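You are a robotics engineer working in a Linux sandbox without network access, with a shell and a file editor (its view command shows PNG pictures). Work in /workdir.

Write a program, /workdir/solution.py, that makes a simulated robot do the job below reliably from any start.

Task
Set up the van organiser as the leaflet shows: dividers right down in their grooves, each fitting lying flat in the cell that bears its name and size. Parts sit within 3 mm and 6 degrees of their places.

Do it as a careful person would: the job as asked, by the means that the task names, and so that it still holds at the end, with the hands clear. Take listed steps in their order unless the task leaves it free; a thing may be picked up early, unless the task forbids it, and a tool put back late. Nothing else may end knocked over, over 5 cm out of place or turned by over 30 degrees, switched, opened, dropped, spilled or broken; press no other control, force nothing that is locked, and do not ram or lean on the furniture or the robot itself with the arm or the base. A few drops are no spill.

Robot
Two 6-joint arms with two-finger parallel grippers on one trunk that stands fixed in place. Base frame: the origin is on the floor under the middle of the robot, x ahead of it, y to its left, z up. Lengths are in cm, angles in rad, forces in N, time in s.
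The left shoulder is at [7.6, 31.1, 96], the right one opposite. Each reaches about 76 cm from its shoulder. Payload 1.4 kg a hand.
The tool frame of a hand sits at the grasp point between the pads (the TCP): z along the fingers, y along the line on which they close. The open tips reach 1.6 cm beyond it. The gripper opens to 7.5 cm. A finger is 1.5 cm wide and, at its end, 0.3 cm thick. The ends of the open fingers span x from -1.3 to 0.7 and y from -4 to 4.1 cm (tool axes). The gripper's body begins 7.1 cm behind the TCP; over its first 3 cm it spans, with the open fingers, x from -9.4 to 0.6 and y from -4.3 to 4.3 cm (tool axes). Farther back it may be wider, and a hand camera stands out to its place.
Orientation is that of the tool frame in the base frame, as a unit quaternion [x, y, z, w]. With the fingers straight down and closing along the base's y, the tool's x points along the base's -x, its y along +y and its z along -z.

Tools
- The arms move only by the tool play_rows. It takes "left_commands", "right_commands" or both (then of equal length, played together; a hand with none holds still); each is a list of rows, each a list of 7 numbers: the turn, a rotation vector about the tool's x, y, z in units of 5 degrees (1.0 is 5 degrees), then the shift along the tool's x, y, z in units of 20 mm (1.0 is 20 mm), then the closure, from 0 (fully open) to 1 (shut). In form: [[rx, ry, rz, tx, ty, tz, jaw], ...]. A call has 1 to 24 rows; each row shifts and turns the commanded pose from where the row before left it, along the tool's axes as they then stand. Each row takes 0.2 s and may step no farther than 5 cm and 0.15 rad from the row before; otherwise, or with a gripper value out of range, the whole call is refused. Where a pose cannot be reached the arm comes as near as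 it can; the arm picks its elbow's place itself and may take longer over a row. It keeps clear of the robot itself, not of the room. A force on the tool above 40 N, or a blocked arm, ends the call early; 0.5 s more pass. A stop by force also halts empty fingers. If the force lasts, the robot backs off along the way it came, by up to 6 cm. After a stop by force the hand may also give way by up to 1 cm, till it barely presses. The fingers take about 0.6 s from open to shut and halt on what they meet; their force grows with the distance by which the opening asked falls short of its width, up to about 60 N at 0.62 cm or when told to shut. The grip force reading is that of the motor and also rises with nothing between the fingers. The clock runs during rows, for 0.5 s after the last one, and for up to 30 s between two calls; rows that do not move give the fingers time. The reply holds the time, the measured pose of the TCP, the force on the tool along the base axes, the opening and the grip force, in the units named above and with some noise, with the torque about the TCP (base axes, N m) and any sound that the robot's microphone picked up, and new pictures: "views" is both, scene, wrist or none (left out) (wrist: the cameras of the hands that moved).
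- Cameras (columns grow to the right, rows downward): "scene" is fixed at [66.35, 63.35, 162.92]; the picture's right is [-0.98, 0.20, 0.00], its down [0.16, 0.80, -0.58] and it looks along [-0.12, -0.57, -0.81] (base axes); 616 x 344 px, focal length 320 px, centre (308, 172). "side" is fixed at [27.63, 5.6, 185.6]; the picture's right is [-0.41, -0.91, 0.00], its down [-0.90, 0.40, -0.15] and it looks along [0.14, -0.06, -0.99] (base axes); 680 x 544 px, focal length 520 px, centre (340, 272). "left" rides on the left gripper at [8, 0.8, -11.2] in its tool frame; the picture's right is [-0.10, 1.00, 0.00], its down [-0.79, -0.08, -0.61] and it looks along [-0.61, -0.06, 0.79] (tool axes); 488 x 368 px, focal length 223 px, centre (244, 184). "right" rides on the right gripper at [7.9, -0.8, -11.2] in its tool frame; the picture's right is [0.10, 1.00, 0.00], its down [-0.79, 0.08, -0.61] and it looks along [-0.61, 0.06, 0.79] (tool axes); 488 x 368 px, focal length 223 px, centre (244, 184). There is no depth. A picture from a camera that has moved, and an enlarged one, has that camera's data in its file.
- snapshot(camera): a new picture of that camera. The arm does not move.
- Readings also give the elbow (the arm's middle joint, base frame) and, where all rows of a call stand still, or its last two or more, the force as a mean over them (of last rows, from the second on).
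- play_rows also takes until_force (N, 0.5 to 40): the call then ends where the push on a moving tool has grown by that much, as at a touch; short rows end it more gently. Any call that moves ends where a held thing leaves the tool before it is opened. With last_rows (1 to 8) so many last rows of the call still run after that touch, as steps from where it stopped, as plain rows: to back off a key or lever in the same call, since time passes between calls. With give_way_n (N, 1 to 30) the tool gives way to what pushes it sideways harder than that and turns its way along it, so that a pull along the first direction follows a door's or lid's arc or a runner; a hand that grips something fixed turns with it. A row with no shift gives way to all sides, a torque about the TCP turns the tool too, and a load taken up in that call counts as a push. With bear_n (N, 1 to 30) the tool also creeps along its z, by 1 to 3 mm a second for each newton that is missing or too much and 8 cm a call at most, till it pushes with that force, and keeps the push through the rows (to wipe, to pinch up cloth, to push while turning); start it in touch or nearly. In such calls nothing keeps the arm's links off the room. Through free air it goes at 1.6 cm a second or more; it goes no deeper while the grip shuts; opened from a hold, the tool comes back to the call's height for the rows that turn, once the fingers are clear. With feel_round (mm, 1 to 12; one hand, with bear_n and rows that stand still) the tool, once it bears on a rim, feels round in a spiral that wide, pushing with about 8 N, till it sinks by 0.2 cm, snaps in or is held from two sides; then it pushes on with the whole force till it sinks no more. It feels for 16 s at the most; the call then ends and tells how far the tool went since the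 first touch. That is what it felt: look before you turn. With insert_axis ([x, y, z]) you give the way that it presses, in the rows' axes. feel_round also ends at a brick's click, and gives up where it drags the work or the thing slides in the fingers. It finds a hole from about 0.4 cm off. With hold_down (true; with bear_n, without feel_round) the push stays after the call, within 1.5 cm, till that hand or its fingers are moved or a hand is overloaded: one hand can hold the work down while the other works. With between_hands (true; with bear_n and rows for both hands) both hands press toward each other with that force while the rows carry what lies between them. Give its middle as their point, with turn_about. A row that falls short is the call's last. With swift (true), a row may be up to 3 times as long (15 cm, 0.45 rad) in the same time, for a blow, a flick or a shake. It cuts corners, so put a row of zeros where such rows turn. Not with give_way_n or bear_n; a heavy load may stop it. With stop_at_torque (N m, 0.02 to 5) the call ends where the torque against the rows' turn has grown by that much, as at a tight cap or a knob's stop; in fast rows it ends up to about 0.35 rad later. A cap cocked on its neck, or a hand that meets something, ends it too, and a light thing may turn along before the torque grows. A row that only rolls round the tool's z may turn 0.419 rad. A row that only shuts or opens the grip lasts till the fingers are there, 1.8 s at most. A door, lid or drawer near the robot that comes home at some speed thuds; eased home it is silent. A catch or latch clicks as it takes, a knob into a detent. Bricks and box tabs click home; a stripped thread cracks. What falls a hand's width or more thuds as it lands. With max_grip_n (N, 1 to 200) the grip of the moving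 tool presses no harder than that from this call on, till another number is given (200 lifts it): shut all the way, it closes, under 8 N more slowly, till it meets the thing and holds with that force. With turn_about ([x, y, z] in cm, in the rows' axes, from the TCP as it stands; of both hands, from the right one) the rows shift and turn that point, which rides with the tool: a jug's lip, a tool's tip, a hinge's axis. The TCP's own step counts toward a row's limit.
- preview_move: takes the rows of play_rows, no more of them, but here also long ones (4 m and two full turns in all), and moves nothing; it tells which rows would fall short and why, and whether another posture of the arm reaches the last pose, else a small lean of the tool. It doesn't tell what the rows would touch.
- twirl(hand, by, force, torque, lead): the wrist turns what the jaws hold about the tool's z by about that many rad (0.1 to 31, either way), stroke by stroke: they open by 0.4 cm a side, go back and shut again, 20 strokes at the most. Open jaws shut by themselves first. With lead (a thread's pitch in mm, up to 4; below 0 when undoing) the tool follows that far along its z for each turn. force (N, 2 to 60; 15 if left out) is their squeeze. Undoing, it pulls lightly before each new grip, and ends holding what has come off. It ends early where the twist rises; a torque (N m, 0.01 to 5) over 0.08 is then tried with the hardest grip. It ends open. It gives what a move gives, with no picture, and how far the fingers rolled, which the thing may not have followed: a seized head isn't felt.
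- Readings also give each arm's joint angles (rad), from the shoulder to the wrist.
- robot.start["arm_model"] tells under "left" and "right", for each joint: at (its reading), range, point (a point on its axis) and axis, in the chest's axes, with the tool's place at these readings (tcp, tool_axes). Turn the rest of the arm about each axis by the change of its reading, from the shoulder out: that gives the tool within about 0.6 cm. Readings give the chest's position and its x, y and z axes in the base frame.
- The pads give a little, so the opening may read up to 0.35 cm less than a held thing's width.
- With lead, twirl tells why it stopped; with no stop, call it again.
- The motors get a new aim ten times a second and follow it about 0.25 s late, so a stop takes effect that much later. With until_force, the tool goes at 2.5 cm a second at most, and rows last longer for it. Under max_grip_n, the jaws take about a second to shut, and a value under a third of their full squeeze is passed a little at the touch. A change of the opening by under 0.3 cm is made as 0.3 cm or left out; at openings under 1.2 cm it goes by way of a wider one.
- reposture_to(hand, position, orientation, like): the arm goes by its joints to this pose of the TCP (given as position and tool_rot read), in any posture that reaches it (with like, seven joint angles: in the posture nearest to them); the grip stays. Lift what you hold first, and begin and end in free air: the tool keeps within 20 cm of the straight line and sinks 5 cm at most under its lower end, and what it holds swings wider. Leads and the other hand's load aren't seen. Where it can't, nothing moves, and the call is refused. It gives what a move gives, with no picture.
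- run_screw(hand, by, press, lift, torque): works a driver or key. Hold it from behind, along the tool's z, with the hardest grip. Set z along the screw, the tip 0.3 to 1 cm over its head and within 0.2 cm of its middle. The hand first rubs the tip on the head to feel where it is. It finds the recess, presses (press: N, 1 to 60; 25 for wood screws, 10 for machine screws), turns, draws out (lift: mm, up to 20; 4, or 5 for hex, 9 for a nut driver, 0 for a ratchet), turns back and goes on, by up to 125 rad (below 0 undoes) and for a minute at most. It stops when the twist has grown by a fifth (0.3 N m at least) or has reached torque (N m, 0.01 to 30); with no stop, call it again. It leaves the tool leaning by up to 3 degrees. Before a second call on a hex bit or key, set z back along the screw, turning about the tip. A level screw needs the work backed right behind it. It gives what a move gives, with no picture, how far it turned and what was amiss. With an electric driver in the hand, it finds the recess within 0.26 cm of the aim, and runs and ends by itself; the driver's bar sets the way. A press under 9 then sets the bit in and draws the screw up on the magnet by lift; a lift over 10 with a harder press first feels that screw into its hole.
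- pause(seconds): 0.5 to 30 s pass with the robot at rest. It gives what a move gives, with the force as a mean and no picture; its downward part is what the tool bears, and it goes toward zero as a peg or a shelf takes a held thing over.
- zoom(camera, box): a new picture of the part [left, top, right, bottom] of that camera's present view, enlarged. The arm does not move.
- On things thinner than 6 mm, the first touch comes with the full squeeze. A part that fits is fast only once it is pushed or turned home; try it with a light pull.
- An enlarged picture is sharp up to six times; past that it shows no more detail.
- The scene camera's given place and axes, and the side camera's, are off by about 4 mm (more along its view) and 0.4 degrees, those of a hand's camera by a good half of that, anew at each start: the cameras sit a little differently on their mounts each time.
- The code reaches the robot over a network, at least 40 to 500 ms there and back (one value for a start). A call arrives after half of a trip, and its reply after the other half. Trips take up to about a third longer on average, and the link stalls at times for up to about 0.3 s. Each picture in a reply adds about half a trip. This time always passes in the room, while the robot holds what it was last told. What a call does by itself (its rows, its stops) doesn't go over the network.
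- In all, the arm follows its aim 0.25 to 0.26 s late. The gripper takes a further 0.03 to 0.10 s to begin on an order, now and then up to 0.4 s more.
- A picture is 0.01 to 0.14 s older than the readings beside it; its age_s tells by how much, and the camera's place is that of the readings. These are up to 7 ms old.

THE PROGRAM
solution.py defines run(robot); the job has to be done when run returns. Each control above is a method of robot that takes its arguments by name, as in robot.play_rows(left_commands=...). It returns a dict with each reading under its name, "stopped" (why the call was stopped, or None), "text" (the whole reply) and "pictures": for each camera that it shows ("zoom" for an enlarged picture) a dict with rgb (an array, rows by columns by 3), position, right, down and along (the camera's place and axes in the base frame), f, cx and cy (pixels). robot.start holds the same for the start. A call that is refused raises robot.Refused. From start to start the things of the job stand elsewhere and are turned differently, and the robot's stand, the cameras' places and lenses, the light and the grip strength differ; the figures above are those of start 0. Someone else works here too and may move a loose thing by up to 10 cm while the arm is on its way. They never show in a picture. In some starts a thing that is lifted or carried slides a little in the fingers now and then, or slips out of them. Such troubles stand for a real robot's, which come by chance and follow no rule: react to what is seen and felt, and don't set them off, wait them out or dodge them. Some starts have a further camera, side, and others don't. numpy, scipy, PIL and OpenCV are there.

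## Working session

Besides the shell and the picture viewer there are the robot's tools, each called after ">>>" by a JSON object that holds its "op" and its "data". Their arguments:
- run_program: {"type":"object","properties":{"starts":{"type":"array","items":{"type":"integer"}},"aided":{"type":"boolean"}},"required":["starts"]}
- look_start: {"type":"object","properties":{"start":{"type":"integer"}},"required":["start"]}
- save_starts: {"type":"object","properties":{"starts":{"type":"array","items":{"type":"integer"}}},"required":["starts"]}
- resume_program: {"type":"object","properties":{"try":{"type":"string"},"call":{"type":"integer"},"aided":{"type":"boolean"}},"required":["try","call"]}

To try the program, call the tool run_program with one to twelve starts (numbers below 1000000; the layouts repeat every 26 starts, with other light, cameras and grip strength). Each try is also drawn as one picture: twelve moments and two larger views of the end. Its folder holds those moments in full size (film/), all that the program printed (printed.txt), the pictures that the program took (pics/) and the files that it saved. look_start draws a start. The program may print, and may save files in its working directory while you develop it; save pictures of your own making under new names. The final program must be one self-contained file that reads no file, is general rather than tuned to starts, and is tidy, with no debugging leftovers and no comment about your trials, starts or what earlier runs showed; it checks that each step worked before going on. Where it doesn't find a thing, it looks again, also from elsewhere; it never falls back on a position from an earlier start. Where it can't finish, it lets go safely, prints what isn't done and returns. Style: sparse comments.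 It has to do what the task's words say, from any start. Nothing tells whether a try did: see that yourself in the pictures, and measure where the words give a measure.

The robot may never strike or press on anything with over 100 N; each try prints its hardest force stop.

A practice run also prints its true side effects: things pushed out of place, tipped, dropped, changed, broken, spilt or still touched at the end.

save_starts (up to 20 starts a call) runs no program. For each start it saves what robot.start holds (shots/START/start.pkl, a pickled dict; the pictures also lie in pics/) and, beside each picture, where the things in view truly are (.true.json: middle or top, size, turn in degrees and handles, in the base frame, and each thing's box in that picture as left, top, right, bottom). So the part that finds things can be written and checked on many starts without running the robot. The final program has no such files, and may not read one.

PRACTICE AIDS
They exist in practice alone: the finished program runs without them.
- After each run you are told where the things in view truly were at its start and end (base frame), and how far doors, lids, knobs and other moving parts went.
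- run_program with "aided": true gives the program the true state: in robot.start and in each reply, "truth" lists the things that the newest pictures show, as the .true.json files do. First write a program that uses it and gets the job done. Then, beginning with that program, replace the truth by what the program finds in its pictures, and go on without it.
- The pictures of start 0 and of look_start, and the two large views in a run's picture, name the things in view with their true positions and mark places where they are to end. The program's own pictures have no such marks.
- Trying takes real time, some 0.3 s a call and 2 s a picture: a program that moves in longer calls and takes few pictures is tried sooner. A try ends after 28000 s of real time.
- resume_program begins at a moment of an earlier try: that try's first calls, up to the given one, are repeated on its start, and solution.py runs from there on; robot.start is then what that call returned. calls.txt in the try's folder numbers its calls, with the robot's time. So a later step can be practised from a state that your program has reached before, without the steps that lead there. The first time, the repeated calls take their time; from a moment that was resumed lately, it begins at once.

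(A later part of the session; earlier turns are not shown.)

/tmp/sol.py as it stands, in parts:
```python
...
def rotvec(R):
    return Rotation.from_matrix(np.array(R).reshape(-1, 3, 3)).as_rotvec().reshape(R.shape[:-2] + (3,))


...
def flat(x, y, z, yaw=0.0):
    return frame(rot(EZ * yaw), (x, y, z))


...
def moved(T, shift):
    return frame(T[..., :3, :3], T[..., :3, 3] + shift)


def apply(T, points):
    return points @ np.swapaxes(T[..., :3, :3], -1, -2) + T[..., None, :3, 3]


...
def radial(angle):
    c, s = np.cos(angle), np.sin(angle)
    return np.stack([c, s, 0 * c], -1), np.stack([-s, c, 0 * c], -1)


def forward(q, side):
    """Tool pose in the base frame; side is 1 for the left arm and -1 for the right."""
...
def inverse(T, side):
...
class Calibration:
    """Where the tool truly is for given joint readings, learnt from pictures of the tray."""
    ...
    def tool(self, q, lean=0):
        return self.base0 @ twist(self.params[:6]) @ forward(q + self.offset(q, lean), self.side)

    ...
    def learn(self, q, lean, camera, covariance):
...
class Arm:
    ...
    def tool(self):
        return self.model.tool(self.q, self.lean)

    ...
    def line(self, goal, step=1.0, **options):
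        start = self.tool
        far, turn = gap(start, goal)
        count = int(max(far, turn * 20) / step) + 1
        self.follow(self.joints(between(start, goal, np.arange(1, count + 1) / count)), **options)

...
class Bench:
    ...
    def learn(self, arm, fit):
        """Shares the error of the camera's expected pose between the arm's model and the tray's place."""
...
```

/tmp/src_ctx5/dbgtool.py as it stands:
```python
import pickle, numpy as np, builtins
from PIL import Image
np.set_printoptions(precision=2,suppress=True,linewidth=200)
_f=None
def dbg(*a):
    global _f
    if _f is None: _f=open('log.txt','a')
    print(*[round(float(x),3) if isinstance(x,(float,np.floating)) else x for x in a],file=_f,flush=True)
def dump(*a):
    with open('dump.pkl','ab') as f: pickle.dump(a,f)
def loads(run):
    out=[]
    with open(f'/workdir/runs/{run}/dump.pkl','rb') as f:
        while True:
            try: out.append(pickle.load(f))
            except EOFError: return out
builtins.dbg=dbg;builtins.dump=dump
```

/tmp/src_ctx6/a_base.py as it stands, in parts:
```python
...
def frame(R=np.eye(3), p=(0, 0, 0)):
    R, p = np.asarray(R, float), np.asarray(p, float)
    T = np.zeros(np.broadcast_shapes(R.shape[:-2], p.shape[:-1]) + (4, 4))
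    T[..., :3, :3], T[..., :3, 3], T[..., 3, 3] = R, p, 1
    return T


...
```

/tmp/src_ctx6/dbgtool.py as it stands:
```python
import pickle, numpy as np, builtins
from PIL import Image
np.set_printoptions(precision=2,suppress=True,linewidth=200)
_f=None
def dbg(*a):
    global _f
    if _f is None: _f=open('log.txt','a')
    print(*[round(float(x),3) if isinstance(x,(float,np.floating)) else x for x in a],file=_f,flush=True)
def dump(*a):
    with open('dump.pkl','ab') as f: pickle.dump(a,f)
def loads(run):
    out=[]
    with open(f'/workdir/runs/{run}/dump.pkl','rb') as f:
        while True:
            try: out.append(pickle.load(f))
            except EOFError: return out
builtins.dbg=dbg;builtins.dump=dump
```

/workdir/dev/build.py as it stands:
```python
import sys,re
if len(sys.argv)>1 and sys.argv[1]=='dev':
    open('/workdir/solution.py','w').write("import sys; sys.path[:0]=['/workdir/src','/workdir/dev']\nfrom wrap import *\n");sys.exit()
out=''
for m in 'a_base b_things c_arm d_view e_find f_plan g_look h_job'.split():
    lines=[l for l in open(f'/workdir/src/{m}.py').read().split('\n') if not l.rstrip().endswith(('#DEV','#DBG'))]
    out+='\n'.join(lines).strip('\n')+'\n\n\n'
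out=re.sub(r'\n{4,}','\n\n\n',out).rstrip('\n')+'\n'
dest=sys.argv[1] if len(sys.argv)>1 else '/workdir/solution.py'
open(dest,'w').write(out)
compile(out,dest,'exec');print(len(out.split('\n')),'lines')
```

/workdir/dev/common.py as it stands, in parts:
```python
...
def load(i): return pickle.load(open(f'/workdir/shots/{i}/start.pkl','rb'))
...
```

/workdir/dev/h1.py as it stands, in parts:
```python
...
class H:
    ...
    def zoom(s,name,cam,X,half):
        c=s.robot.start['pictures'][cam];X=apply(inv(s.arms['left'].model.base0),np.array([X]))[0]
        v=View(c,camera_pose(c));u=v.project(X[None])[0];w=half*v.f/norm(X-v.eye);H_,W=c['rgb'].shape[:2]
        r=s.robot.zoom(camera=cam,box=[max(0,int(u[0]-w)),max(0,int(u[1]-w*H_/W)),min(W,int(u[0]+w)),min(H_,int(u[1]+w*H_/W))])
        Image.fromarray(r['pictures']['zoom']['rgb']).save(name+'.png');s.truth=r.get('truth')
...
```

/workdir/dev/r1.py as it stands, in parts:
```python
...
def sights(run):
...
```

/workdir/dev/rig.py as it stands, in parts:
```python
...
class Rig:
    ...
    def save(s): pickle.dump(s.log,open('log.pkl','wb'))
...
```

```bash
cd /workdir/dev; cat > r3.py <<'E'
from r1 import *
run=sys.argv[1];name=sys.argv[2];side=1 if name=='left' else -1
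s=[x for x in sights(run) if x['name']==name and x['firm'] and x['tray']]
s.sort(key=lambda x:x['q'][2])
for x in s[::int(sys.argv[3])]:
    o=np.array(x['tray'])-[0,0,2];T=flat(*o)@x['pose']@inv(x['mount0']);P=forward(x['q'],side)
    W=lambda T:apply(T,np.array([[-4.4,0,-16.63]]))[0]
    print('%3d'%x['n'],'tcp',((T[:3,3]-P[:3,3])*10).round(0),'wrist',((W(T)-W(P))*10).round(0),'rot',np.degrees(rotvec(T[:3,:3]@P[:3,:3].T)).round(1),'dq',np.degrees(inverse(T,side)-x['q']).round(1),'q',x['q'].round(2),x['lean'].round(0).astype(int))
E
python3 r3.py 021_start23 right 1 | head -60
```

```text
120 tcp [-15.   2.  -7.] wrist [-7.  8. -4.] rot [-2.3  4.6 -2.5] dq [ 0.9 -0.8  2.3  2.6  2.3  3.2] q [0.09 1.27 0.47 1.23 1.32 1.37] [-1  1 -1  1 -1  1]
234 tcp [  1. -20.  -6.] wrist [ 3. -2. -7.] rot [-5.5  0.7 -2.8] dq [ -0.4   7.8 -14.2  10.7   3.7   2.1] q [ 0.77  1.17  0.49  1.37  1.54 -1.79] [-1 -1 -1  1 -1 -1]
206 tcp [-16.   5.  -8.] wrist [-5.  9. -5.] rot [-1.   4.5 -2.9] dq [ 1.  -0.3  1.4  3.   2.1  3.4] q [0.03 1.18 0.49 1.09 1.43 0.6 ] [-1 -1  1 -1  1 -1]
157 tcp [ -3. -17.   2.] wrist [ 3. -5. -3.] rot [-4.3  1.2 -2.8] dq [ -0.6   7.7 -14.9  10.9   3.    2.1] q [ 0.58  1.23  0.5   1.35  1.74 -0.92] [ 1  0  0 -1  1  1]
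203 tcp [-18.   2. -18.] wrist [ -4.   8. -13.] rot [-2.4  7.2 -2.5] dq [ 0.9  3.6 -4.3  7.1  2.1  3.5] q [0.06 1.26 0.5  1.26 1.24 1.69] [-1  1 -1  1  1 -1]
222 tcp [-12.  -9.  -3.] wrist [-1.  2. -4.] rot [-3.8  3.3 -2.7] dq [ 0.2  3.5 -6.2  6.5  3.   2.6] q [ 0.28  1.17  0.51  1.32  1.38 -0.91] [-1  1 -1 -1 -1 -1]
133 tcp [-9.  8. -5.] wrist [ 0. 12. -1.] rot [-1.4  4.9 -2.4] dq [ 1.3  3.9 -7.6  7.4  2.1  3.7] q [-0.11  1.25  0.52  1.28  1.26  1.52] [-1  1 -1  1 -1  1]
205 tcp [-9. -1. -7.] wrist [-2.  5. -2.] rot [-2.3  4.7 -2.8] dq [ 0.6  2.9 -5.7  6.6  2.3  3.3] q [0.06 1.23 0.53 1.24 1.24 1.69] [ 1  0  0  0 -1  1]
177 tcp [ -3. -16.  -2.] wrist [ 5. -3. -6.] rot [-4.2  1.6 -2.8] dq [ -0.6   8.7 -16.4  12.3   2.6   2. ] q [ 0.7   1.21  0.53  1.22  1.87 -0.09] [ 1 -1  1 -1  1  1]
  9 tcp [-0. 11. -8.] wrist [ 7. 11. -3.] rot [ 1.3  5.6 -2.3] dq [  1.4   7.7 -15.   10.9   1.8   4. ] q [-0.45  1.2   0.54  1.19  1.02  1.55] [ 1  1  0  1 -1  1]
  4 tcp [ -4. -15.  -1.] wrist [ 5. -1. -2.] rot [-4.1  2.3 -2.7] dq [ -0.3   9.1 -17.7  12.2   3.2   2.2] q [ 0.36  1.16  0.55  1.34  1.57 -1.85] [ 1  0  0 -1 -1 -1]
210 tcp [-13.  -6.  -4.] wrist [ 1.  2. -3.] rot [-2.3  4.7 -3.2] dq [  0.2   5.5 -10.5   9.2   2.7   2.9] q [ 0.04  1.14  0.57  1.2   1.34 -1.09] [ 1  1 -1  1 -1 -1]
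182 tcp [-3. -4. -4.] wrist [ 3.  6. -1.] rot [-3.6  2.6 -2.4] dq [  0.5  10.2 -20.1  13.3   2.7   2.9] q [0.32 1.15 0.59 1.35 1.48 1.61] [-1  0  1  0 -1  1]
225 tcp [  9. -16.   4.] wrist [10. -3. -4.] rot [-4.3 -1.  -2.3] dq [ -1.1  10.4 -20.1  13.2   3.5   1.7] q [ 0.88  1.25  0.59  1.33  2.04 -1.68] [ 1  1 -1  1  1 -1]
233 tcp [  7. -18.   4.] wrist [10. -4. -3.] rot [-4.7 -0.3 -2.4] dq [ -1.1   7.3 -13.8  10.4   3.3   1.7] q [ 0.85  1.24  0.62  1.31  1.94 -1.34] [ 1  0  0  0  1 -1]
145 tcp [-7.  5.  1.] wrist [ 3. 10. -1.] rot [-2.2  4.  -2.4] dq [  1.1   6.3 -12.4   9.9   2.2   3.4] q [-0.01  1.13  0.62  1.34  1.52  0.58] [-1  1 -1  1 -1  1]
175 tcp [  6. -18.   1.] wrist [10. -2. -4.] rot [-5.1  0.4 -2.8] dq [ -0.9  10.1 -19.2  13.3   3.4   2. ] q [ 0.75  1.15  0.64  1.34  1.7  -1.46] [ 1  0  1  0  1 -1]
221 tcp [-2. -5.  0.] wrist [ 5.  3. -2.] rot [-3.   1.8 -2.4] dq [  0.2   8.2 -15.7  11.3   2.2   2.9] q [0.35 1.1  0.65 1.37 1.96 0.99] [ 1  1 -1  1  1  1]
 37 tcp [ 2. 11. -3.] wrist [10. 12.  1.] rot [-0.3  5.8 -1.5] dq [  1.6   8.5 -17.4  12.2   1.9   3.8] q [-0.32  1.26  0.66  1.25  0.97  1.66] [-1  1 -1  1 -1  1]
232 tcp [-7. -9. -0.] wrist [ 4.  3. -1.] rot [-4.2  3.9 -2.3] dq [  0.2   7.4 -14.3  11.1   3.    2.5] q [ 0.29  1.1   0.67  1.31  1.25 -0.89] [-1  1 -1  1 -1 -1]
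219 tcp [  4. -16.  -1.] wrist [ 9. -1. -3.] rot [-4.3  1.2 -3. ] dq [ -0.7   9.5 -18.4  12.9   3.    2. ] q [ 0.63  1.15  0.68  1.15  1.8  -1.94] [ 1  1 -1  1  1 -1]
183 tcp [-2.  1. -2.] wrist [5. 7. 2.] rot [-3.5  4.7 -2. ] dq [  0.8   7.1 -14.6  11.2   2.5   3.4] q [0.13 1.22 0.68 1.3  1.1  1.39] [-1  1 -1  1 -1 -1]
228 tcp [-8. -8. -7.] wrist [ 4.  3. -4.] rot [-3.4  4.3 -2.8] dq [  0.2   6.2 -11.7  10.1   2.8   2.2] q [ 0.31  1.08  0.68  0.98  1.3  -0.8 ] [-1  0 -1  1 -1  1]
217 tcp [  4. -13.   6.] wrist [ 9. -1. -1.] rot [-4.1  0.6 -2.2] dq [ -0.7   7.5 -14.9  11.1   3.    1.8] q [ 0.62  1.23  0.71  1.18  2.09 -1.58] [ 1  1 -1  1  1  1]
139 tcp [ -3. -10.   3.] wrist [ 7.  0. -0.] rot [-3.2  2.3 -2.8] dq [ -0.2   7.9 -15.8  11.7   2.6   2.5] q [ 0.3   1.15  0.71  1.19  1.83 -1.56] [ 1  1 -1  1  1 -1]
170 tcp [  5. -17.   3.] wrist [ 9. -3. -3.] rot [-5.3  0.3 -2.7] dq [ -1.    5.8 -10.6   9.    3.3   2. ] q [ 0.8   1.13  0.71  1.35  1.65 -0.69] [ 1  1 -1  1  1 -1]
106 tcp [-6. -8. -7.] wrist [ 6.  1. -3.] rot [-3.8  6.1 -1.9] dq [ -0.    6.9 -12.7  10.6   3.    2.3] q [ 0.15  0.99  0.71  1.28  0.7  -1.03] [ 1  1 -1 -1 -1 -1]
104 tcp [-7. -8. -7.] wrist [ 5.  1. -3.] rot [-3.8  6.1 -1.8] dq [ -0.    6.8 -12.6  10.8   3.1   2.2] q [ 0.15  0.98  0.71  1.28  0.7  -1.03] [ 1  1 -1 -1 -1 -1]
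102 tcp [-7. -8. -7.] wrist [ 5.  1. -3.] rot [-3.8  6.  -1.8] dq [  0.    6.5 -12.1  10.5   3.1   2.1] q [ 0.15  0.98  0.72  1.28  0.7  -1.03] [ 1  1 -1 -1 -1 -1]
198 tcp [ 0. -6. -2.] wrist [ 6.  4. -2.] rot [-3.3  2.1 -2.7] dq [  0.1   7.1 -13.4  10.1   2.3   2.7] q [0.4  1.04 0.72 1.31 1.78 1.35] [1 0 0 0 1 1]
146 tcp [ 0.  8. -1.] wrist [ 9. 11. -0.] rot [-1.6  4.5 -1.7] dq [  1.4   6.9 -13.6  10.    1.7   3.7] q [-0.2   1.18  0.72  1.39  1.34  1.44] [-1  1  0  1 -1  1]
 84 tcp [-6. -7.  0.] wrist [ 6.  4. -1.] rot [-3.9  4.2 -2.1] dq [  0.3   6.6 -12.7  10.2   3.    2.5] q [ 0.21  1.04  0.74  1.31  1.25 -0.98] [-1  1 -1  1 -1 -1]
194 tcp [ 1. -6. -8.] wrist [ 7.  4. -5.] rot [-2.9  2.6 -2.7] dq [  0.2   7.5 -13.7  10.2   2.2   2.6] q [0.39 1.05 0.74 1.12 1.78 1.98] [ 1 -1  1  0  1  1]
199 tcp [-5.  1. -1.] wrist [4. 7. 0.] rot [-2.8  5.2 -2.2] dq [  0.7   5.7 -11.4   9.8   2.3   3.1] q [0.1  1.13 0.74 1.19 1.11 0.64] [-1  1  1 -1 -1 -1]
 48 tcp [-1.  3. -4.] wrist [ 8. 10. -0.] rot [-2.2  3.8 -2.1] dq [  1.    8.4 -16.4  11.9   2.3   2.8] q [0.08 1.06 0.74 1.16 1.49 1.71] [-1  1 -1  1 -1  1]
 11 tcp [-0.  1. -9.] wrist [ 7.  6. -3.] rot [-0.9  4.8 -2.8] dq [  0.6   7.2 -13.8  10.8   1.9   2.9] q [0.05 1.01 0.75 0.95 1.32 1.68] [ 1  0  1 -1  1  1]
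114 tcp [ -1.  -3. -10.] wrist [ 5.  7. -4.] rot [-3.2  3.5 -2.7] dq [  0.5   6.8 -12.5   9.9   2.5   2.7] q [0.34 1.1  0.77 1.02 1.47 1.95] [-1 -1  0  1 -1  1]
  0 tcp [  1. -12.   4.] wrist [10. -0. -1.] rot [-4.2  2.  -2.6] dq [ -0.6   7.2 -13.3  10.4   2.7   1.9] q [ 0.52  0.88  0.77  1.41  1.77 -0.93] [ 1  1 -1  1  1 -1]
231 tcp [-3. -6.  4.] wrist [ 6.  2. -1.] rot [-3.2  2.3 -2.8] dq [  0.    5.9 -11.4   9.5   2.5   2.9] q [ 0.3   1.07  0.79  1.22  1.83 -0.13] [ 1  1 -1  1  1  1]
200 tcp [ 2. -9. -7.] wrist [ 6.  3. -6.] rot [-3.9  1.6 -2.6] dq [-0.1  5.6 -9.3  7.7  2.5  2.4] q [0.56 1.   0.8  1.25 1.78 1.84] [ 1 -1  0  1  1  1]
229 tcp [-6. -7. -7.] wrist [ 8.  4. -4.] rot [-3.3  4.7 -2.6] dq [  0.3   6.8 -12.3  10.    2.8   2.6] q [ 0.18  1.01  0.81  1.13  1.28 -1.64] [-1 -1  1  0 -1 -1]
 49 tcp [ -4. -11.  -9.] wrist [ 9.  1. -5.] rot [-3.4  5.2 -2.5] dq [ -0.1   7.5 -13.6  11.    2.9   2.1] q [ 0.19  1.01  0.82  1.07  1.14 -1.61] [ 1 -1  1 -1 -1 -1]
216 tcp [-5. -6. -5.] wrist [ 8.  5. -4.] rot [-3.2  4.3 -2.6] dq [  0.4   6.9 -12.6  10.    2.8   2.7] q [ 0.16  1.    0.82  1.14  1.42 -1.68] [-1 -1 -1  1 -1  1]
  5 tcp [-4. -6. -3.] wrist [ 5.  2. -5.] rot [-3.1  2.8 -2.5] dq [ 0.1  4.8 -8.4  7.8  2.2  2.3] q [0.37 1.04 0.83 1.1  1.79 0.6 ] [ 1 -1  1 -1  1  1]
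 96 tcp [ -6. -11.  -4.] wrist [ 7. -0. -2.] rot [-4.3  5.3 -2.2] dq [ -0.2   5.8 -10.8  10.    3.1   2.1] q [ 0.23  1.01  0.83  1.16  0.97 -0.94] [ 1  0  1 -1 -1  0]
223 tcp [  8. -14.   4.] wrist [10. -1. -4.] rot [-4.6 -0.2 -2. ] dq [-0.8  5.5 -9.7  8.   3.3  1.9] q [ 0.73  1.12  0.85  1.3   2.   -1.84] [ 1 -1  1 -1  1 -1]
  2 tcp [  6. -14.   3.] wrist [ 9. -1. -2.] rot [-4.3  0.2 -2.3] dq [-0.8  4.8 -8.8  7.4  3.2  1.6] q [ 0.7   1.01  0.85  1.26  1.91 -1.87] [ 1  1  0  0  1 -1]
193 tcp [ 0.  6. -4.] wrist [ 8. 10.  0.] rot [-1.4  5.5 -2.4] dq [  1.2   5.4 -10.8   9.2   2.1   3.7] q [-0.08  1.12  0.85  1.04  1.12  1.54] [-1  1  1 -1 -1 -1]
176 tcp [ -4. -14.  -5.] wrist [ 6.  2. -5.] rot [-5.1  3.3 -2.5] dq [-0.2  5.3 -9.1  8.7  3.1  2. ] q [ 0.51  1.    0.85  1.1   1.3  -0.99] [-1 -1  1 -1 -1  1]
196 tcp [  7. -12.   8.] wrist [11. -0. -0.] rot [-4.7 -0.  -1.8] dq [ -0.7   5.5 -10.6   8.5   3.5   2.2] q [ 0.62  1.11  0.86  1.4   1.89 -1.58] [ 1  1 -1  1  1  1]
211 tcp [-8.  1. -3.] wrist [ 6.  6. -4.] rot [-2.2  5.4 -2.2] dq [ 0.7  4.9 -8.6  8.2  2.4  2.8] q [-0.    1.    0.87  1.15  1.22 -0.49] [-1 -1  1 -1 -1  1]
202 tcp [ 3. -4. -8.] wrist [ 7.  4. -0.] rot [-2.6  4.7 -3. ] dq [  0.2   5.4 -11.    9.5   2.4   2.9] q [0.2  1.11 0.87 0.87 1.14 1.86] [ 1  1 -1  0  1  1]
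 73 tcp [-5. -7. -5.] wrist [ 6.  1. -3.] rot [-3.3  5.3 -2.5] dq [-0.1  5.1 -9.5  9.4  2.4  2.1] q [0.27 1.03 0.88 0.92 1.08 0.15] [ 1  1 -1 -1  1 -1]
208 tcp [-7. -0. -3.] wrist [ 6.  4. -3.] rot [-1.4  4.4 -3.4] dq [ 0.5  4.7 -8.9  8.8  2.4  3.3] q [ 0.03  1.05  0.89  0.85  1.57 -0.03] [ 1  1  1 -1 -1 -1]
137 tcp [-7.  5. -3.] wrist [ 6.  8. -2.] rot [-0.8  4.6 -2.9] dq [ 0.8  4.4 -8.5  8.5  1.9  3.3] q [ 0.01  1.03  0.91  0.82  1.5  -0.03] [-1  1  1 -1  1 -1]
 74 tcp [ -3. -11.  -6.] wrist [ 5. -0. -6.] rot [-3.7  2.8 -2.6] dq [-0.3  3.8 -6.1  6.9  2.2  1.9] q [0.53 1.01 0.93 0.95 1.65 0.48] [ 1 -1  0  1  1  1]
 71 tcp [ 5.  4. -0.] wrist [10.  5.  3.] rot [-1.9  6.3 -0.4] dq [  0.7   5.1 -10.6   9.1   2.2   3. ] q [-0.11  1.14  0.93  1.26  0.57  1.  ] [ 1  1 -1  1 -1  1]
 69 tcp [ 6.  3. -0.] wrist [11.  4.  3.] rot [-1.9  6.4 -0.4] dq [  0.6   5.4 -11.3   9.7   2.3   2.8] q [-0.12  1.13  0.94  1.26  0.57  0.99] [ 1  1 -1  1 -1  0]
 67 tcp [ 5.  3. -0.] wrist [10.  4.  3.] rot [-1.9  6.3 -0.3] dq [  0.6   5.3 -11.    9.5   2.3   2.7] q [-0.12  1.13  0.94  1.25  0.57  0.99] [ 1  1 -1  1 -1  1]
180 tcp [-3. -8. -4.] wrist [ 4.  3. -3.] rot [-3.7  2.8 -2.9] dq [ 0.1  4.  -7.3  7.7  2.6  2.4] q [0.51 1.01 0.95 0.87 1.63 0.46] [-1  1 -1  1 -1 -1]
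```

```bash
cd /workdir; python3 - <<'E'
import glob,json
for f in sorted(glob.glob('runs/021_start23/pics/*_right.json')):
    j=json.load(open(f))
    p=j.get('position') or j.get('camera',{}).get('position')
    if abs(p[0]-55.39)<.05 and abs(p[1]+12.49)<.05: print(f,j)
E
cat > solution.py <<'E'
import sys; sys.path[:0]=['/workdir/src','/workdir/dev']
from dbgtool import *
from a_base import *
def run(robot):
    def show(r):
        R=Rotation.from_quat(r['right_tool_rot']).as_matrix()
        print(inverse(frame(R,r['right_position']),-1).round(3),r['text'][:1500])
    show(robot.start)
    show(robot.pause(seconds=1))
    for c in ('scene','side','left','right'):
        try: robot.snapshot(camera=c)
        except robot.Refused as e: print(e)
    robot.zoom(camera='scene',box=[200,20,500,200])
E
```

```text
runs/021_start23/pics/621_right.json {'position': [55.39, -12.49, 95.54], 'right': [0.8994, 0.3695, 0.2335], 'down': [0.2396, -0.8636, 0.4436], 'along': [0.3655, -0.3431, -0.8653], 'f': 222.7, 'cx': 244.0, 'cy': 184.0, 'age_s': 0.04}
```

>>> {"op": "resume_program", "data": {"try": "021_start23", "call": 621, "aided": true}}

```text
start 23: the program ran to its end; ended at 1207 s after 6 calls; force stops 0; side effects: none; picture: runs/022_start23/film.png
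truly, at the start (base frame, cm): large cross middle [40.3, -40.3, 74.5], turned -76.0 degrees; yellow divider middle [47.8, 27.0, 75.0], turned -90.0 degrees; large tee middle [53.4, -54.2, 74.5], turned -68.0 degrees; yellow divider middle [47.8, 23.6, 75.0], turned -90.0 degrees; large elbow middle [70.8, 21.0, 74.5], turned 111.0 degrees; yellow divider middle [47.8, 20.2, 75.0], turned -90.0 degrees; large coupling middle [45.1, -55.0, 74.5], turned 145.0 degrees; small coupling middle [62.4, 15.3, 74.2], turned -152.0 degrees; yellow divider middle [47.8, 16.8, 75.0], turned -90.0 degrees; small elbow middle [74.3, -43.7, 73.0], turned 155.0 degrees; yellow divider middle [47.8, 13.4, 75.0], turned -90.0 degrees; small tee middle [64.2, -41.1, 74.2], turned 90.0 degrees; yellow divider middle [47.8, 10.0, 75.0], turned -90.0 degrees; small cross middle [55.3, -38.5, 74.2], turned -85.0 degrees; van organiser middle [56.3, -13.0, 75.2], turned -90.0 degrees; organiser kit board middle [55.3, -13.0, 73.2], turned -90.0 degrees
truly, at the end (base frame, cm): large cross middle [61.0, -1.3, 74.9], turned -90.0 degrees; yellow divider middle [50.8, -1.2, 75.4], turned -90.0 degrees; large tee middle [61.0, -11.6, 74.9], turned -90.0 degrees; yellow divider middle [50.9, -10.2, 75.4], turned -90.0 degrees; large elbow middle [42.8, 5.2, 74.5], turned 0.0 degrees; yellow divider middle [51.0, -19.2, 75.4], turned -90.0 degrees; large coupling middle [45.1, -55.0, 74.5], turned 144.0 degrees; small coupling middle [62.4, 15.3, 74.2], turned -152.0 degrees; yellow divider middle [61.1, -7.2, 75.4], turned -90.0 degrees; small elbow middle [74.3, -43.7, 73.0], turned 155.0 degrees; yellow divider middle [61.0, -16.2, 75.4], turned -90.0 degrees; small tee middle [64.2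, -41.1, 74.2], turned 90.0 degrees; yellow divider middle [61.2, -25.2, 75.4], turned -90.0 degrees; small cross middle [55.3, -38.5, 74.2], turned -85.0 degrees
[-0.7  -0.    1.72  1.4   1.58 -0.7 ] clock: 1203.4
left_position: [23.03, 47.87, 100.35]
left_tool_rot: [0.001, 1.0, 0.006, 0.005]
left_wrist_force: [5.5, 2.7, 3.1]
left_torque: [0.18, -0.01, -0.09]
left_gripper_width: 0.0
left_grip_force: 42.3
left_joint angles: [-0.695, 0.014, 0.0, 1.717, 1.395, 1.573, -0.695]
left_elbow: [7.8, 31.51, 122.39]
right_position: [22.59, -48.01, 100.75]
right_tool_rot: [0.003, 1.0, -0.012, 0.007]
right_wrist_force: [2.2, -1.0, 1.0]
right_torque: [0.07, -0.03, -0.05]
right_gripper_width: 0.0
right_grip_force: 42.7
right_joint angles: [-0.703, -0.003, 0.0, 1.717, 1.401, 1.58, -0.7]
right_elbow: [7.51, -31.21, 122.41]
left joints allow a turn about the tool's z of: [1.396, -2.967]
chest position: [-0.0, -0.01, 95.99]
chest axes: [[1.0, 0.0, 0.0], [0.0, 1.0, 0.0], [0.0, 0.0, 1.0]]
[-0.7  -0.    1.72  1.4   1.58 -0.7 ] clock: 1205.2
left_position: [23.01, 47.87, 100.35]
left_tool_rot: [0.0, 1.0, 0.006, 0.005]
left_wrist_force: [5.6, 2.8, 3.0]
left_mean force: [5.66, 3.25, 2.7]
left_torque: [0.13, 0.01, -0.1]
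left_gripper_width: 0.0
left_grip_force: 42.5
left_joint angles: [-0.695, 0.014, 0.0, 1.717, 1.395, 1.573, -0.695]
left_elbow: [7.8, 31.51, 122.39]
right_position: [22.59, -48.01, 100.75]
right_tool_rot: [0.002, 1.0, -0.012, 0.007]
right_wrist_force: [1.7, -1.8, 0.3]
right_mean force: [2.23, -1.29, 0.26]
right_torque: [0.07, -0.08, -0.05]
right_gripper_width: 0.0
right_grip_force: 41.8
right_joint angles: [-0.703, -0.003, 0.0, 1.717, 1.401, 1.58, -0.7]
right_elbow: [7.51, -31.21, 122.41]
chest position: [-0.0, -0.01, 95.99]
chest axes: [[1.0, 0.0, 0.0], [0.0, 1.0, 0.0], [0.0, 0.0, 1.0]]
```

```bash
cd /workdir; awk '$2>1085 && $2<1122' runs/021_start23/calls.txt
```

```text
558 1085.3 s zoom
559 1087.1 s play_rows
560 1088.0 s play_rows
561 1089.8 s play_rows
562 1091.2 s play_rows
563 1093.2 s play_rows
564 1094.7 s play_rows
565 1096.6 s play_rows
566 1101.3 s play_rows
567 1102.3 s play_rows
568 1103.2 s zoom
569 1109.4 s play_rows
570 1110.4 s play_rows
571 1116.0 s play_rows
572 1117.6 s play_rows
573 1118.5 s play_rows
574 1119.0 s zoom
```

>>> {"op": "resume_program", "data": {"try": "021_start23", "call": 567, "aided": true}}

```text
start 23: the program ran to its end; ended at 1106 s after 6 calls; force stops 0; side effects: none; picture: runs/023_start23/film.png
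truly, at the start (base frame, cm): large cross middle [40.3, -40.3, 74.5], turned -76.0 degrees; yellow divider middle [47.8, 27.0, 75.0], turned -90.0 degrees; large tee middle [53.4, -54.2, 74.5], turned -68.0 degrees; yellow divider middle [47.8, 23.6, 75.0], turned -90.0 degrees; large elbow middle [70.8, 21.0, 74.5], turned 111.0 degrees; yellow divider middle [47.8, 20.2, 75.0], turned -90.0 degrees; large coupling middle [45.1, -55.0, 74.5], turned 145.0 degrees; small coupling middle [62.4, 15.3, 74.2], turned -152.0 degrees; yellow divider middle [47.8, 16.8, 75.0], turned -90.0 degrees; small elbow middle [74.3, -43.7, 73.0], turned 155.0 degrees; yellow divider middle [47.8, 13.4, 75.0], turned -90.0 degrees; small tee middle [64.2, -41.1, 74.2], turned 90.0 degrees; yellow divider middle [47.8, 10.0, 75.0], turned -90.0 degrees; small cross middle [55.3, -38.5, 74.2], turned -85.0 degrees; van organiser middle [56.3, -13.0, 75.2], turned -90.0 degrees; organiser kit board middle [55.3, -13.0, 73.2], turned -90.0 degrees
truly, at the end (base frame, cm): large cross middle [61.0, -1.3, 74.9], turned -90.0 degrees; yellow divider middle [50.8, -1.2, 75.4], turned -90.0 degrees; large tee middle [61.0, -11.6, 74.9], turned -90.0 degrees; yellow divider middle [50.9, -10.2, 75.4], turned -90.0 degrees; large elbow middle [70.8, 21.0, 74.5], turned 111.0 degrees; yellow divider middle [51.0, -19.2, 75.4], turned -90.0 degrees; large coupling middle [45.1, -55.0, 74.5], turned 144.0 degrees; small coupling middle [62.4, 15.3, 74.2], turned -152.0 degrees; yellow divider middle [61.1, -7.2, 75.4], turned -90.0 degrees; small elbow middle [74.3, -43.7, 73.0], turned 155.0 degrees; yellow divider middle [61.0, -16.2, 75.4], turned -90.0 degrees; small tee middle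 [64.2, -41.1, 74.2], turned 90.0 degrees; yellow divider middle [61.2, -25.2, 75.4], turned -90.0 degrees; small cross middle [55.3, -38.5, 74.2], turned -85.0 degrees; van organiser middle [56.0, -13.2, 75.2], turned -90.0 degrees; organiser kit board middle [55.3, -13.0, 73.2], turned -90.0 degrees
[0.09 1.27 0.47 1.23 1.32 1.37] clock: 1102.3
left_position: [22.32, 47.49, 100.33]
left_tool_rot: [-0.001, 1.0, -0.003, 0.005]
left_wrist_force: [0.8, -0.2, 0.2]
left_mean force: [1.46, 0.68, 0.0]
left_torque: [0.09, -0.01, 0.07]
left_gripper_width: 2.24
left_grip_force: 0.1
left_joint angles: [-0.709, -0.005, 0.0, 1.737, 1.407, 1.56, -0.705]
left_elbow: [7.4, 31.18, 122.39]
right_position: [60.36, -16.73, 83.34]
right_tool_rot: [0.581, 0.8, 0.148, -0.018]
right_wrist_force: [2.4, 1.8, 0.3]
right_mean force: [-1.5, 0.78, -0.54]
right_torque: [-0.12, 0.08, 0.03]
right_gripper_width: 0.0
right_grip_force: 42.5
right_joint angles: [0.093, 1.269, 0.0, 0.473, 1.229, 1.325, 1.368]
right_elbow: [33.1, -27.51, 103.89]
right joints allow a turn about the tool's z of: [0.524, 0.0]
chest position: [-0.0, -0.01, 95.99]
chest axes: [[1.0, 0.0, 0.0], [0.0, 1.0, 0.0], [0.0, 0.0, 1.0]]
[0.09 1.27 0.47 1.23 1.32 1.37] clock: 1104.2
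left_position: [22.31, 47.49, 100.33]
left_tool_rot: [-0.001, 1.0, -0.003, 0.005]
left_wrist_force: [1.0, 0.8, -0.2]
left_mean force: [0.93, 0.67, -0.13]
left_torque: [0.09, -0.04, 0.06]
left_gripper_width: 2.24
left_grip_force: 0.1
left_joint angles: [-0.709, -0.005, 0.0, 1.737, 1.407, 1.56, -0.705]
left_elbow: [7.4, 31.18, 122.39]
right_position: [60.36, -16.75, 83.34]
right_tool_rot: [0.581, 0.8, 0.148, -0.018]
right_wrist_force: [2.0, 0.9, 0.1]
right_mean force: [1.85, 0.75, -0.23]
right_torque: [-0.15, 0.06, 0.05]
right_gripper_width: 0.0
right_grip_force: 42.3
right_joint angles: [0.091, 1.269, 0.0, 0.473, 1.229, 1.325, 1.37]
right_elbow: [33.1, -27.51, 103.89]
chest position: [-0.0, -0.01, 95.99]
chest axes: [[1.0, 0.0, 0.0], [0.0, 1.0, 0.0], [0.0, 0.0, 1.0]]
```

```bash
cd /workdir; ls runs/023_start23/pics runs/023_start23/film; python3 - <<'E'
from PIL import Image
import glob
fs=sorted(glob.glob('/workdir/runs/023_start23/pics/*.png'))+sorted(glob.glob('/workdir/runs/023_start23/film/*.png'))[-1:]
ims=[Image.open(f).convert('RGB') for f in fs][-6:]
W=Image.new('RGB',(1950,1100))
for i,m in enumerate(ims):
    m.thumbnail((650,550));W.paste(m,((i%3)*650,(i//3)*550))
W.save('/workdir/view/a.png')
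E
```

```text
runs/023_start23/film:
00_0s.png
01_45s.png
02_83s.png
03_127s.png
04_209s.png
05_294s.png
06_369s.png
07_516s.png
08_708s.png
09_876s.png
10_1026s.png
11_1106s.png

runs/023_start23/pics:
622_right.json
622_right.png
624_scene.json
624_scene.png
625_side.json
625_side.png
626_left.json
626_left.png
627_right.json
627_right.png
628_zoom.json
628_zoom.png
```

View /workdir/view/a.png

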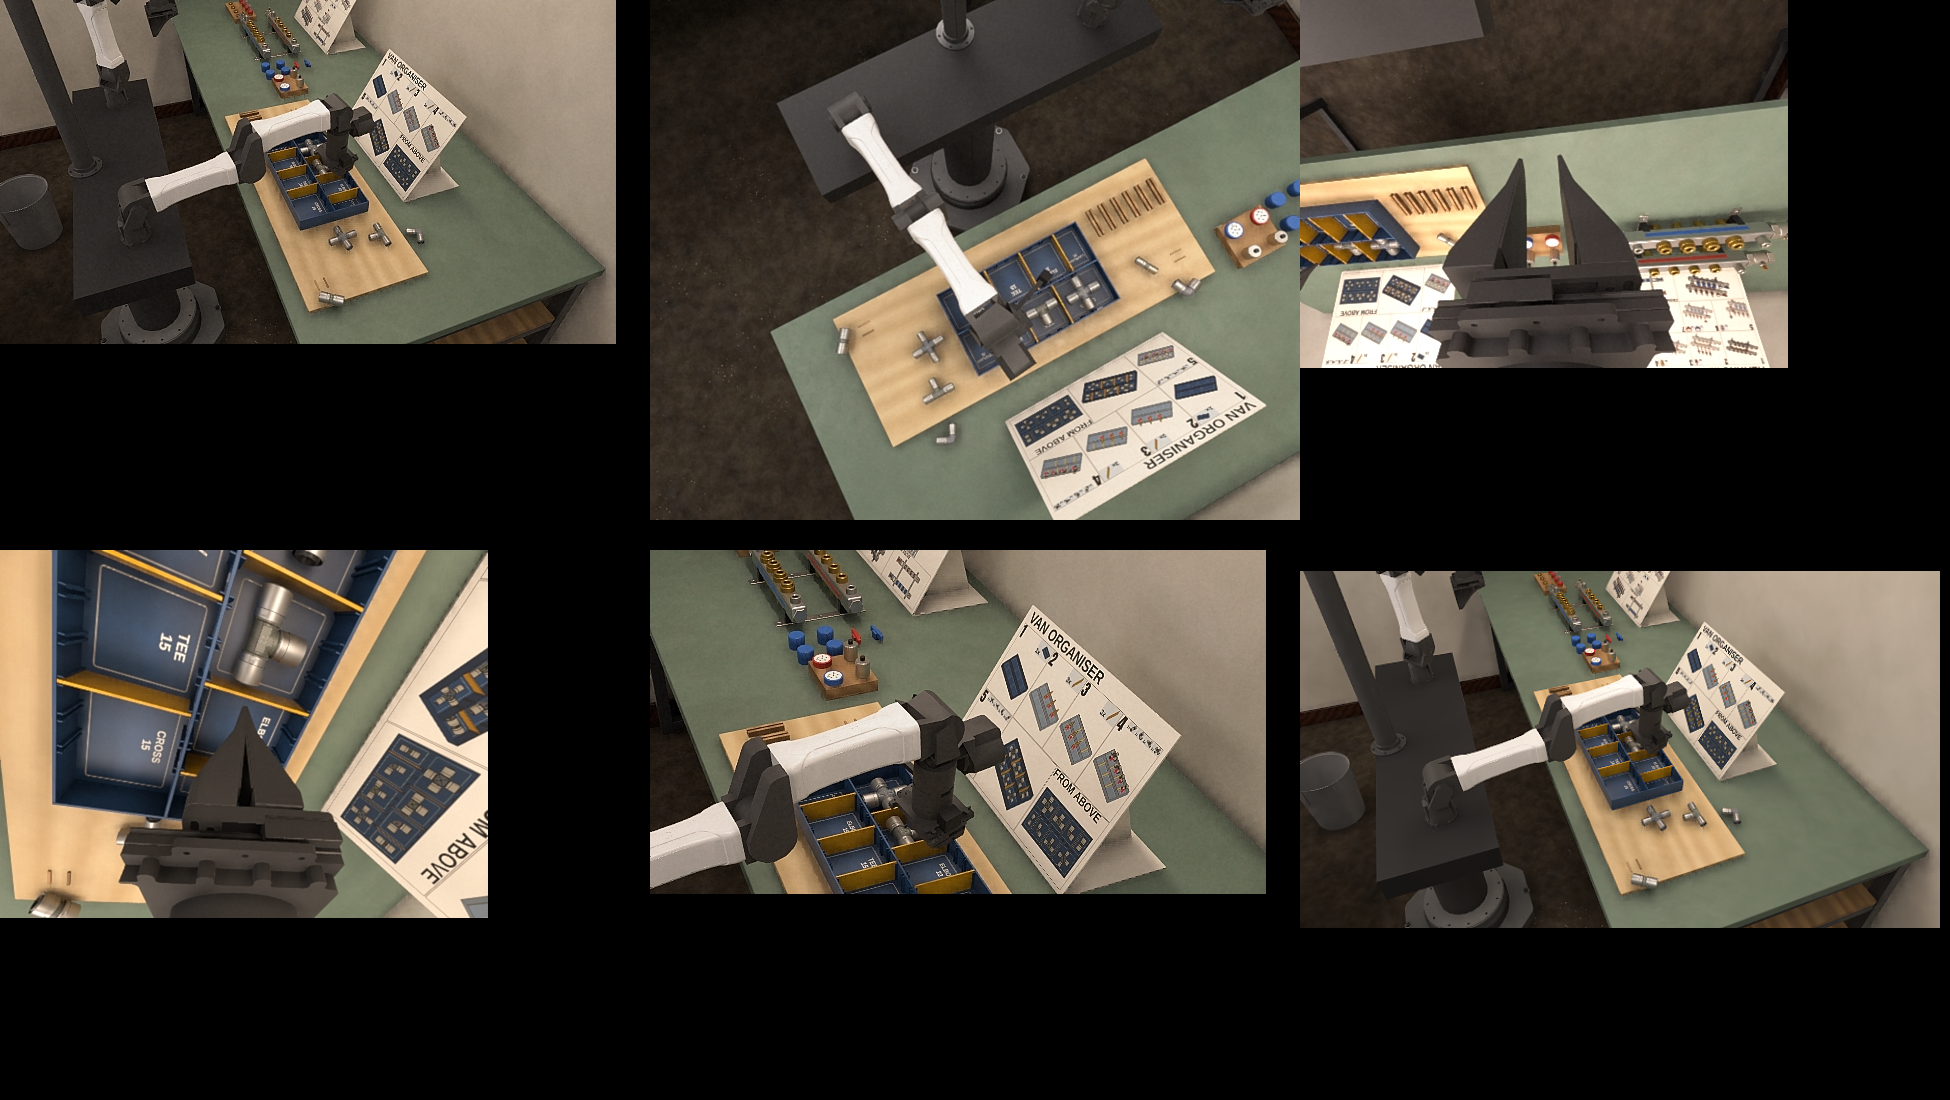

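```bash
cd /workdir/dev; python3 build.py dev; cat > r4.py <<'E'
from r1 import *
from PIL import ImageDraw
runs=sys.argv[1:]
W=Image.new('RGB',(1600,1000),'white');D=ImageDraw.Draw(W);k=0
for run in runs:
  S=sights(run)
  for name,side in (('left',1),('right',-1)):
    s=[x for x in S if x['name']==name and x['firm']]
    tr=np.array([x['tray'] for x in S if x['tray']]);t0=tr[0];tn=[x['n'] for x in S if x['tray']]
    for x in s: x['W']=moved(x['pose'],np.array([np.interp(x['n'],tn,tr[:,i]) for i in range(3)])-t0)
    M=Calibration(side,s[0]['base0'],s[0]['mount0'])
    f=[x for x in s if x['q'][2]>.8]
    M.sights=[(x['q'],x['lean'],x['W'],x['cov']+np.diag([.05]*3+[.002]*3)**2) for x in f[:-1]]
    for _ in range(4): M.learn(f[-1]['q'],f[-1]['lean'],f[-1]['W'],f[-1]['cov']);M.sights.pop()
    M.local=None
    ox,oy=(k%4)*400,(k//4)*250;k+=1
    D.line([ox,oy+125,ox+390,oy+125],'grey');D.text((ox+60,oy+5),run+' '+name+' '+str(np.degrees(M.params[12:18]).round(1)),'black')
    for v in (.5,.6,.7,.8,1.): D.line([ox+(v-.4)*300,oy+120,ox+(v-.4)*300,oy+130],'grey')
    for x in s:
        T=x['W']@inv(M.mount);P=M.tool(x['q'],x['lean']);Wr=lambda T:apply(T,np.array([[-4.4,0,-16.63]]))[0];d=(Wr(T)-Wr(P))*10
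        out,ac=radial(-side*x['q'][0])
        for v,c in ((d@out,'red'),(d[2],'blue'),(d@ac,'green')):
            px,py=ox+(min(x['q'][2],1.7)-.4)*300,oy+125-v*7;D.ellipse([px-2,py-2,px+2,py+2],c)
W.save('/workdir/view/a.png')
E
time python3 r4.py 021_start23 021_start1 021_start8 021_start22 021_start13 021_start21 021_start25 021_start10
```

```text
real	2m14.954s
user	2m8.577s
sys	0m6.622s
```

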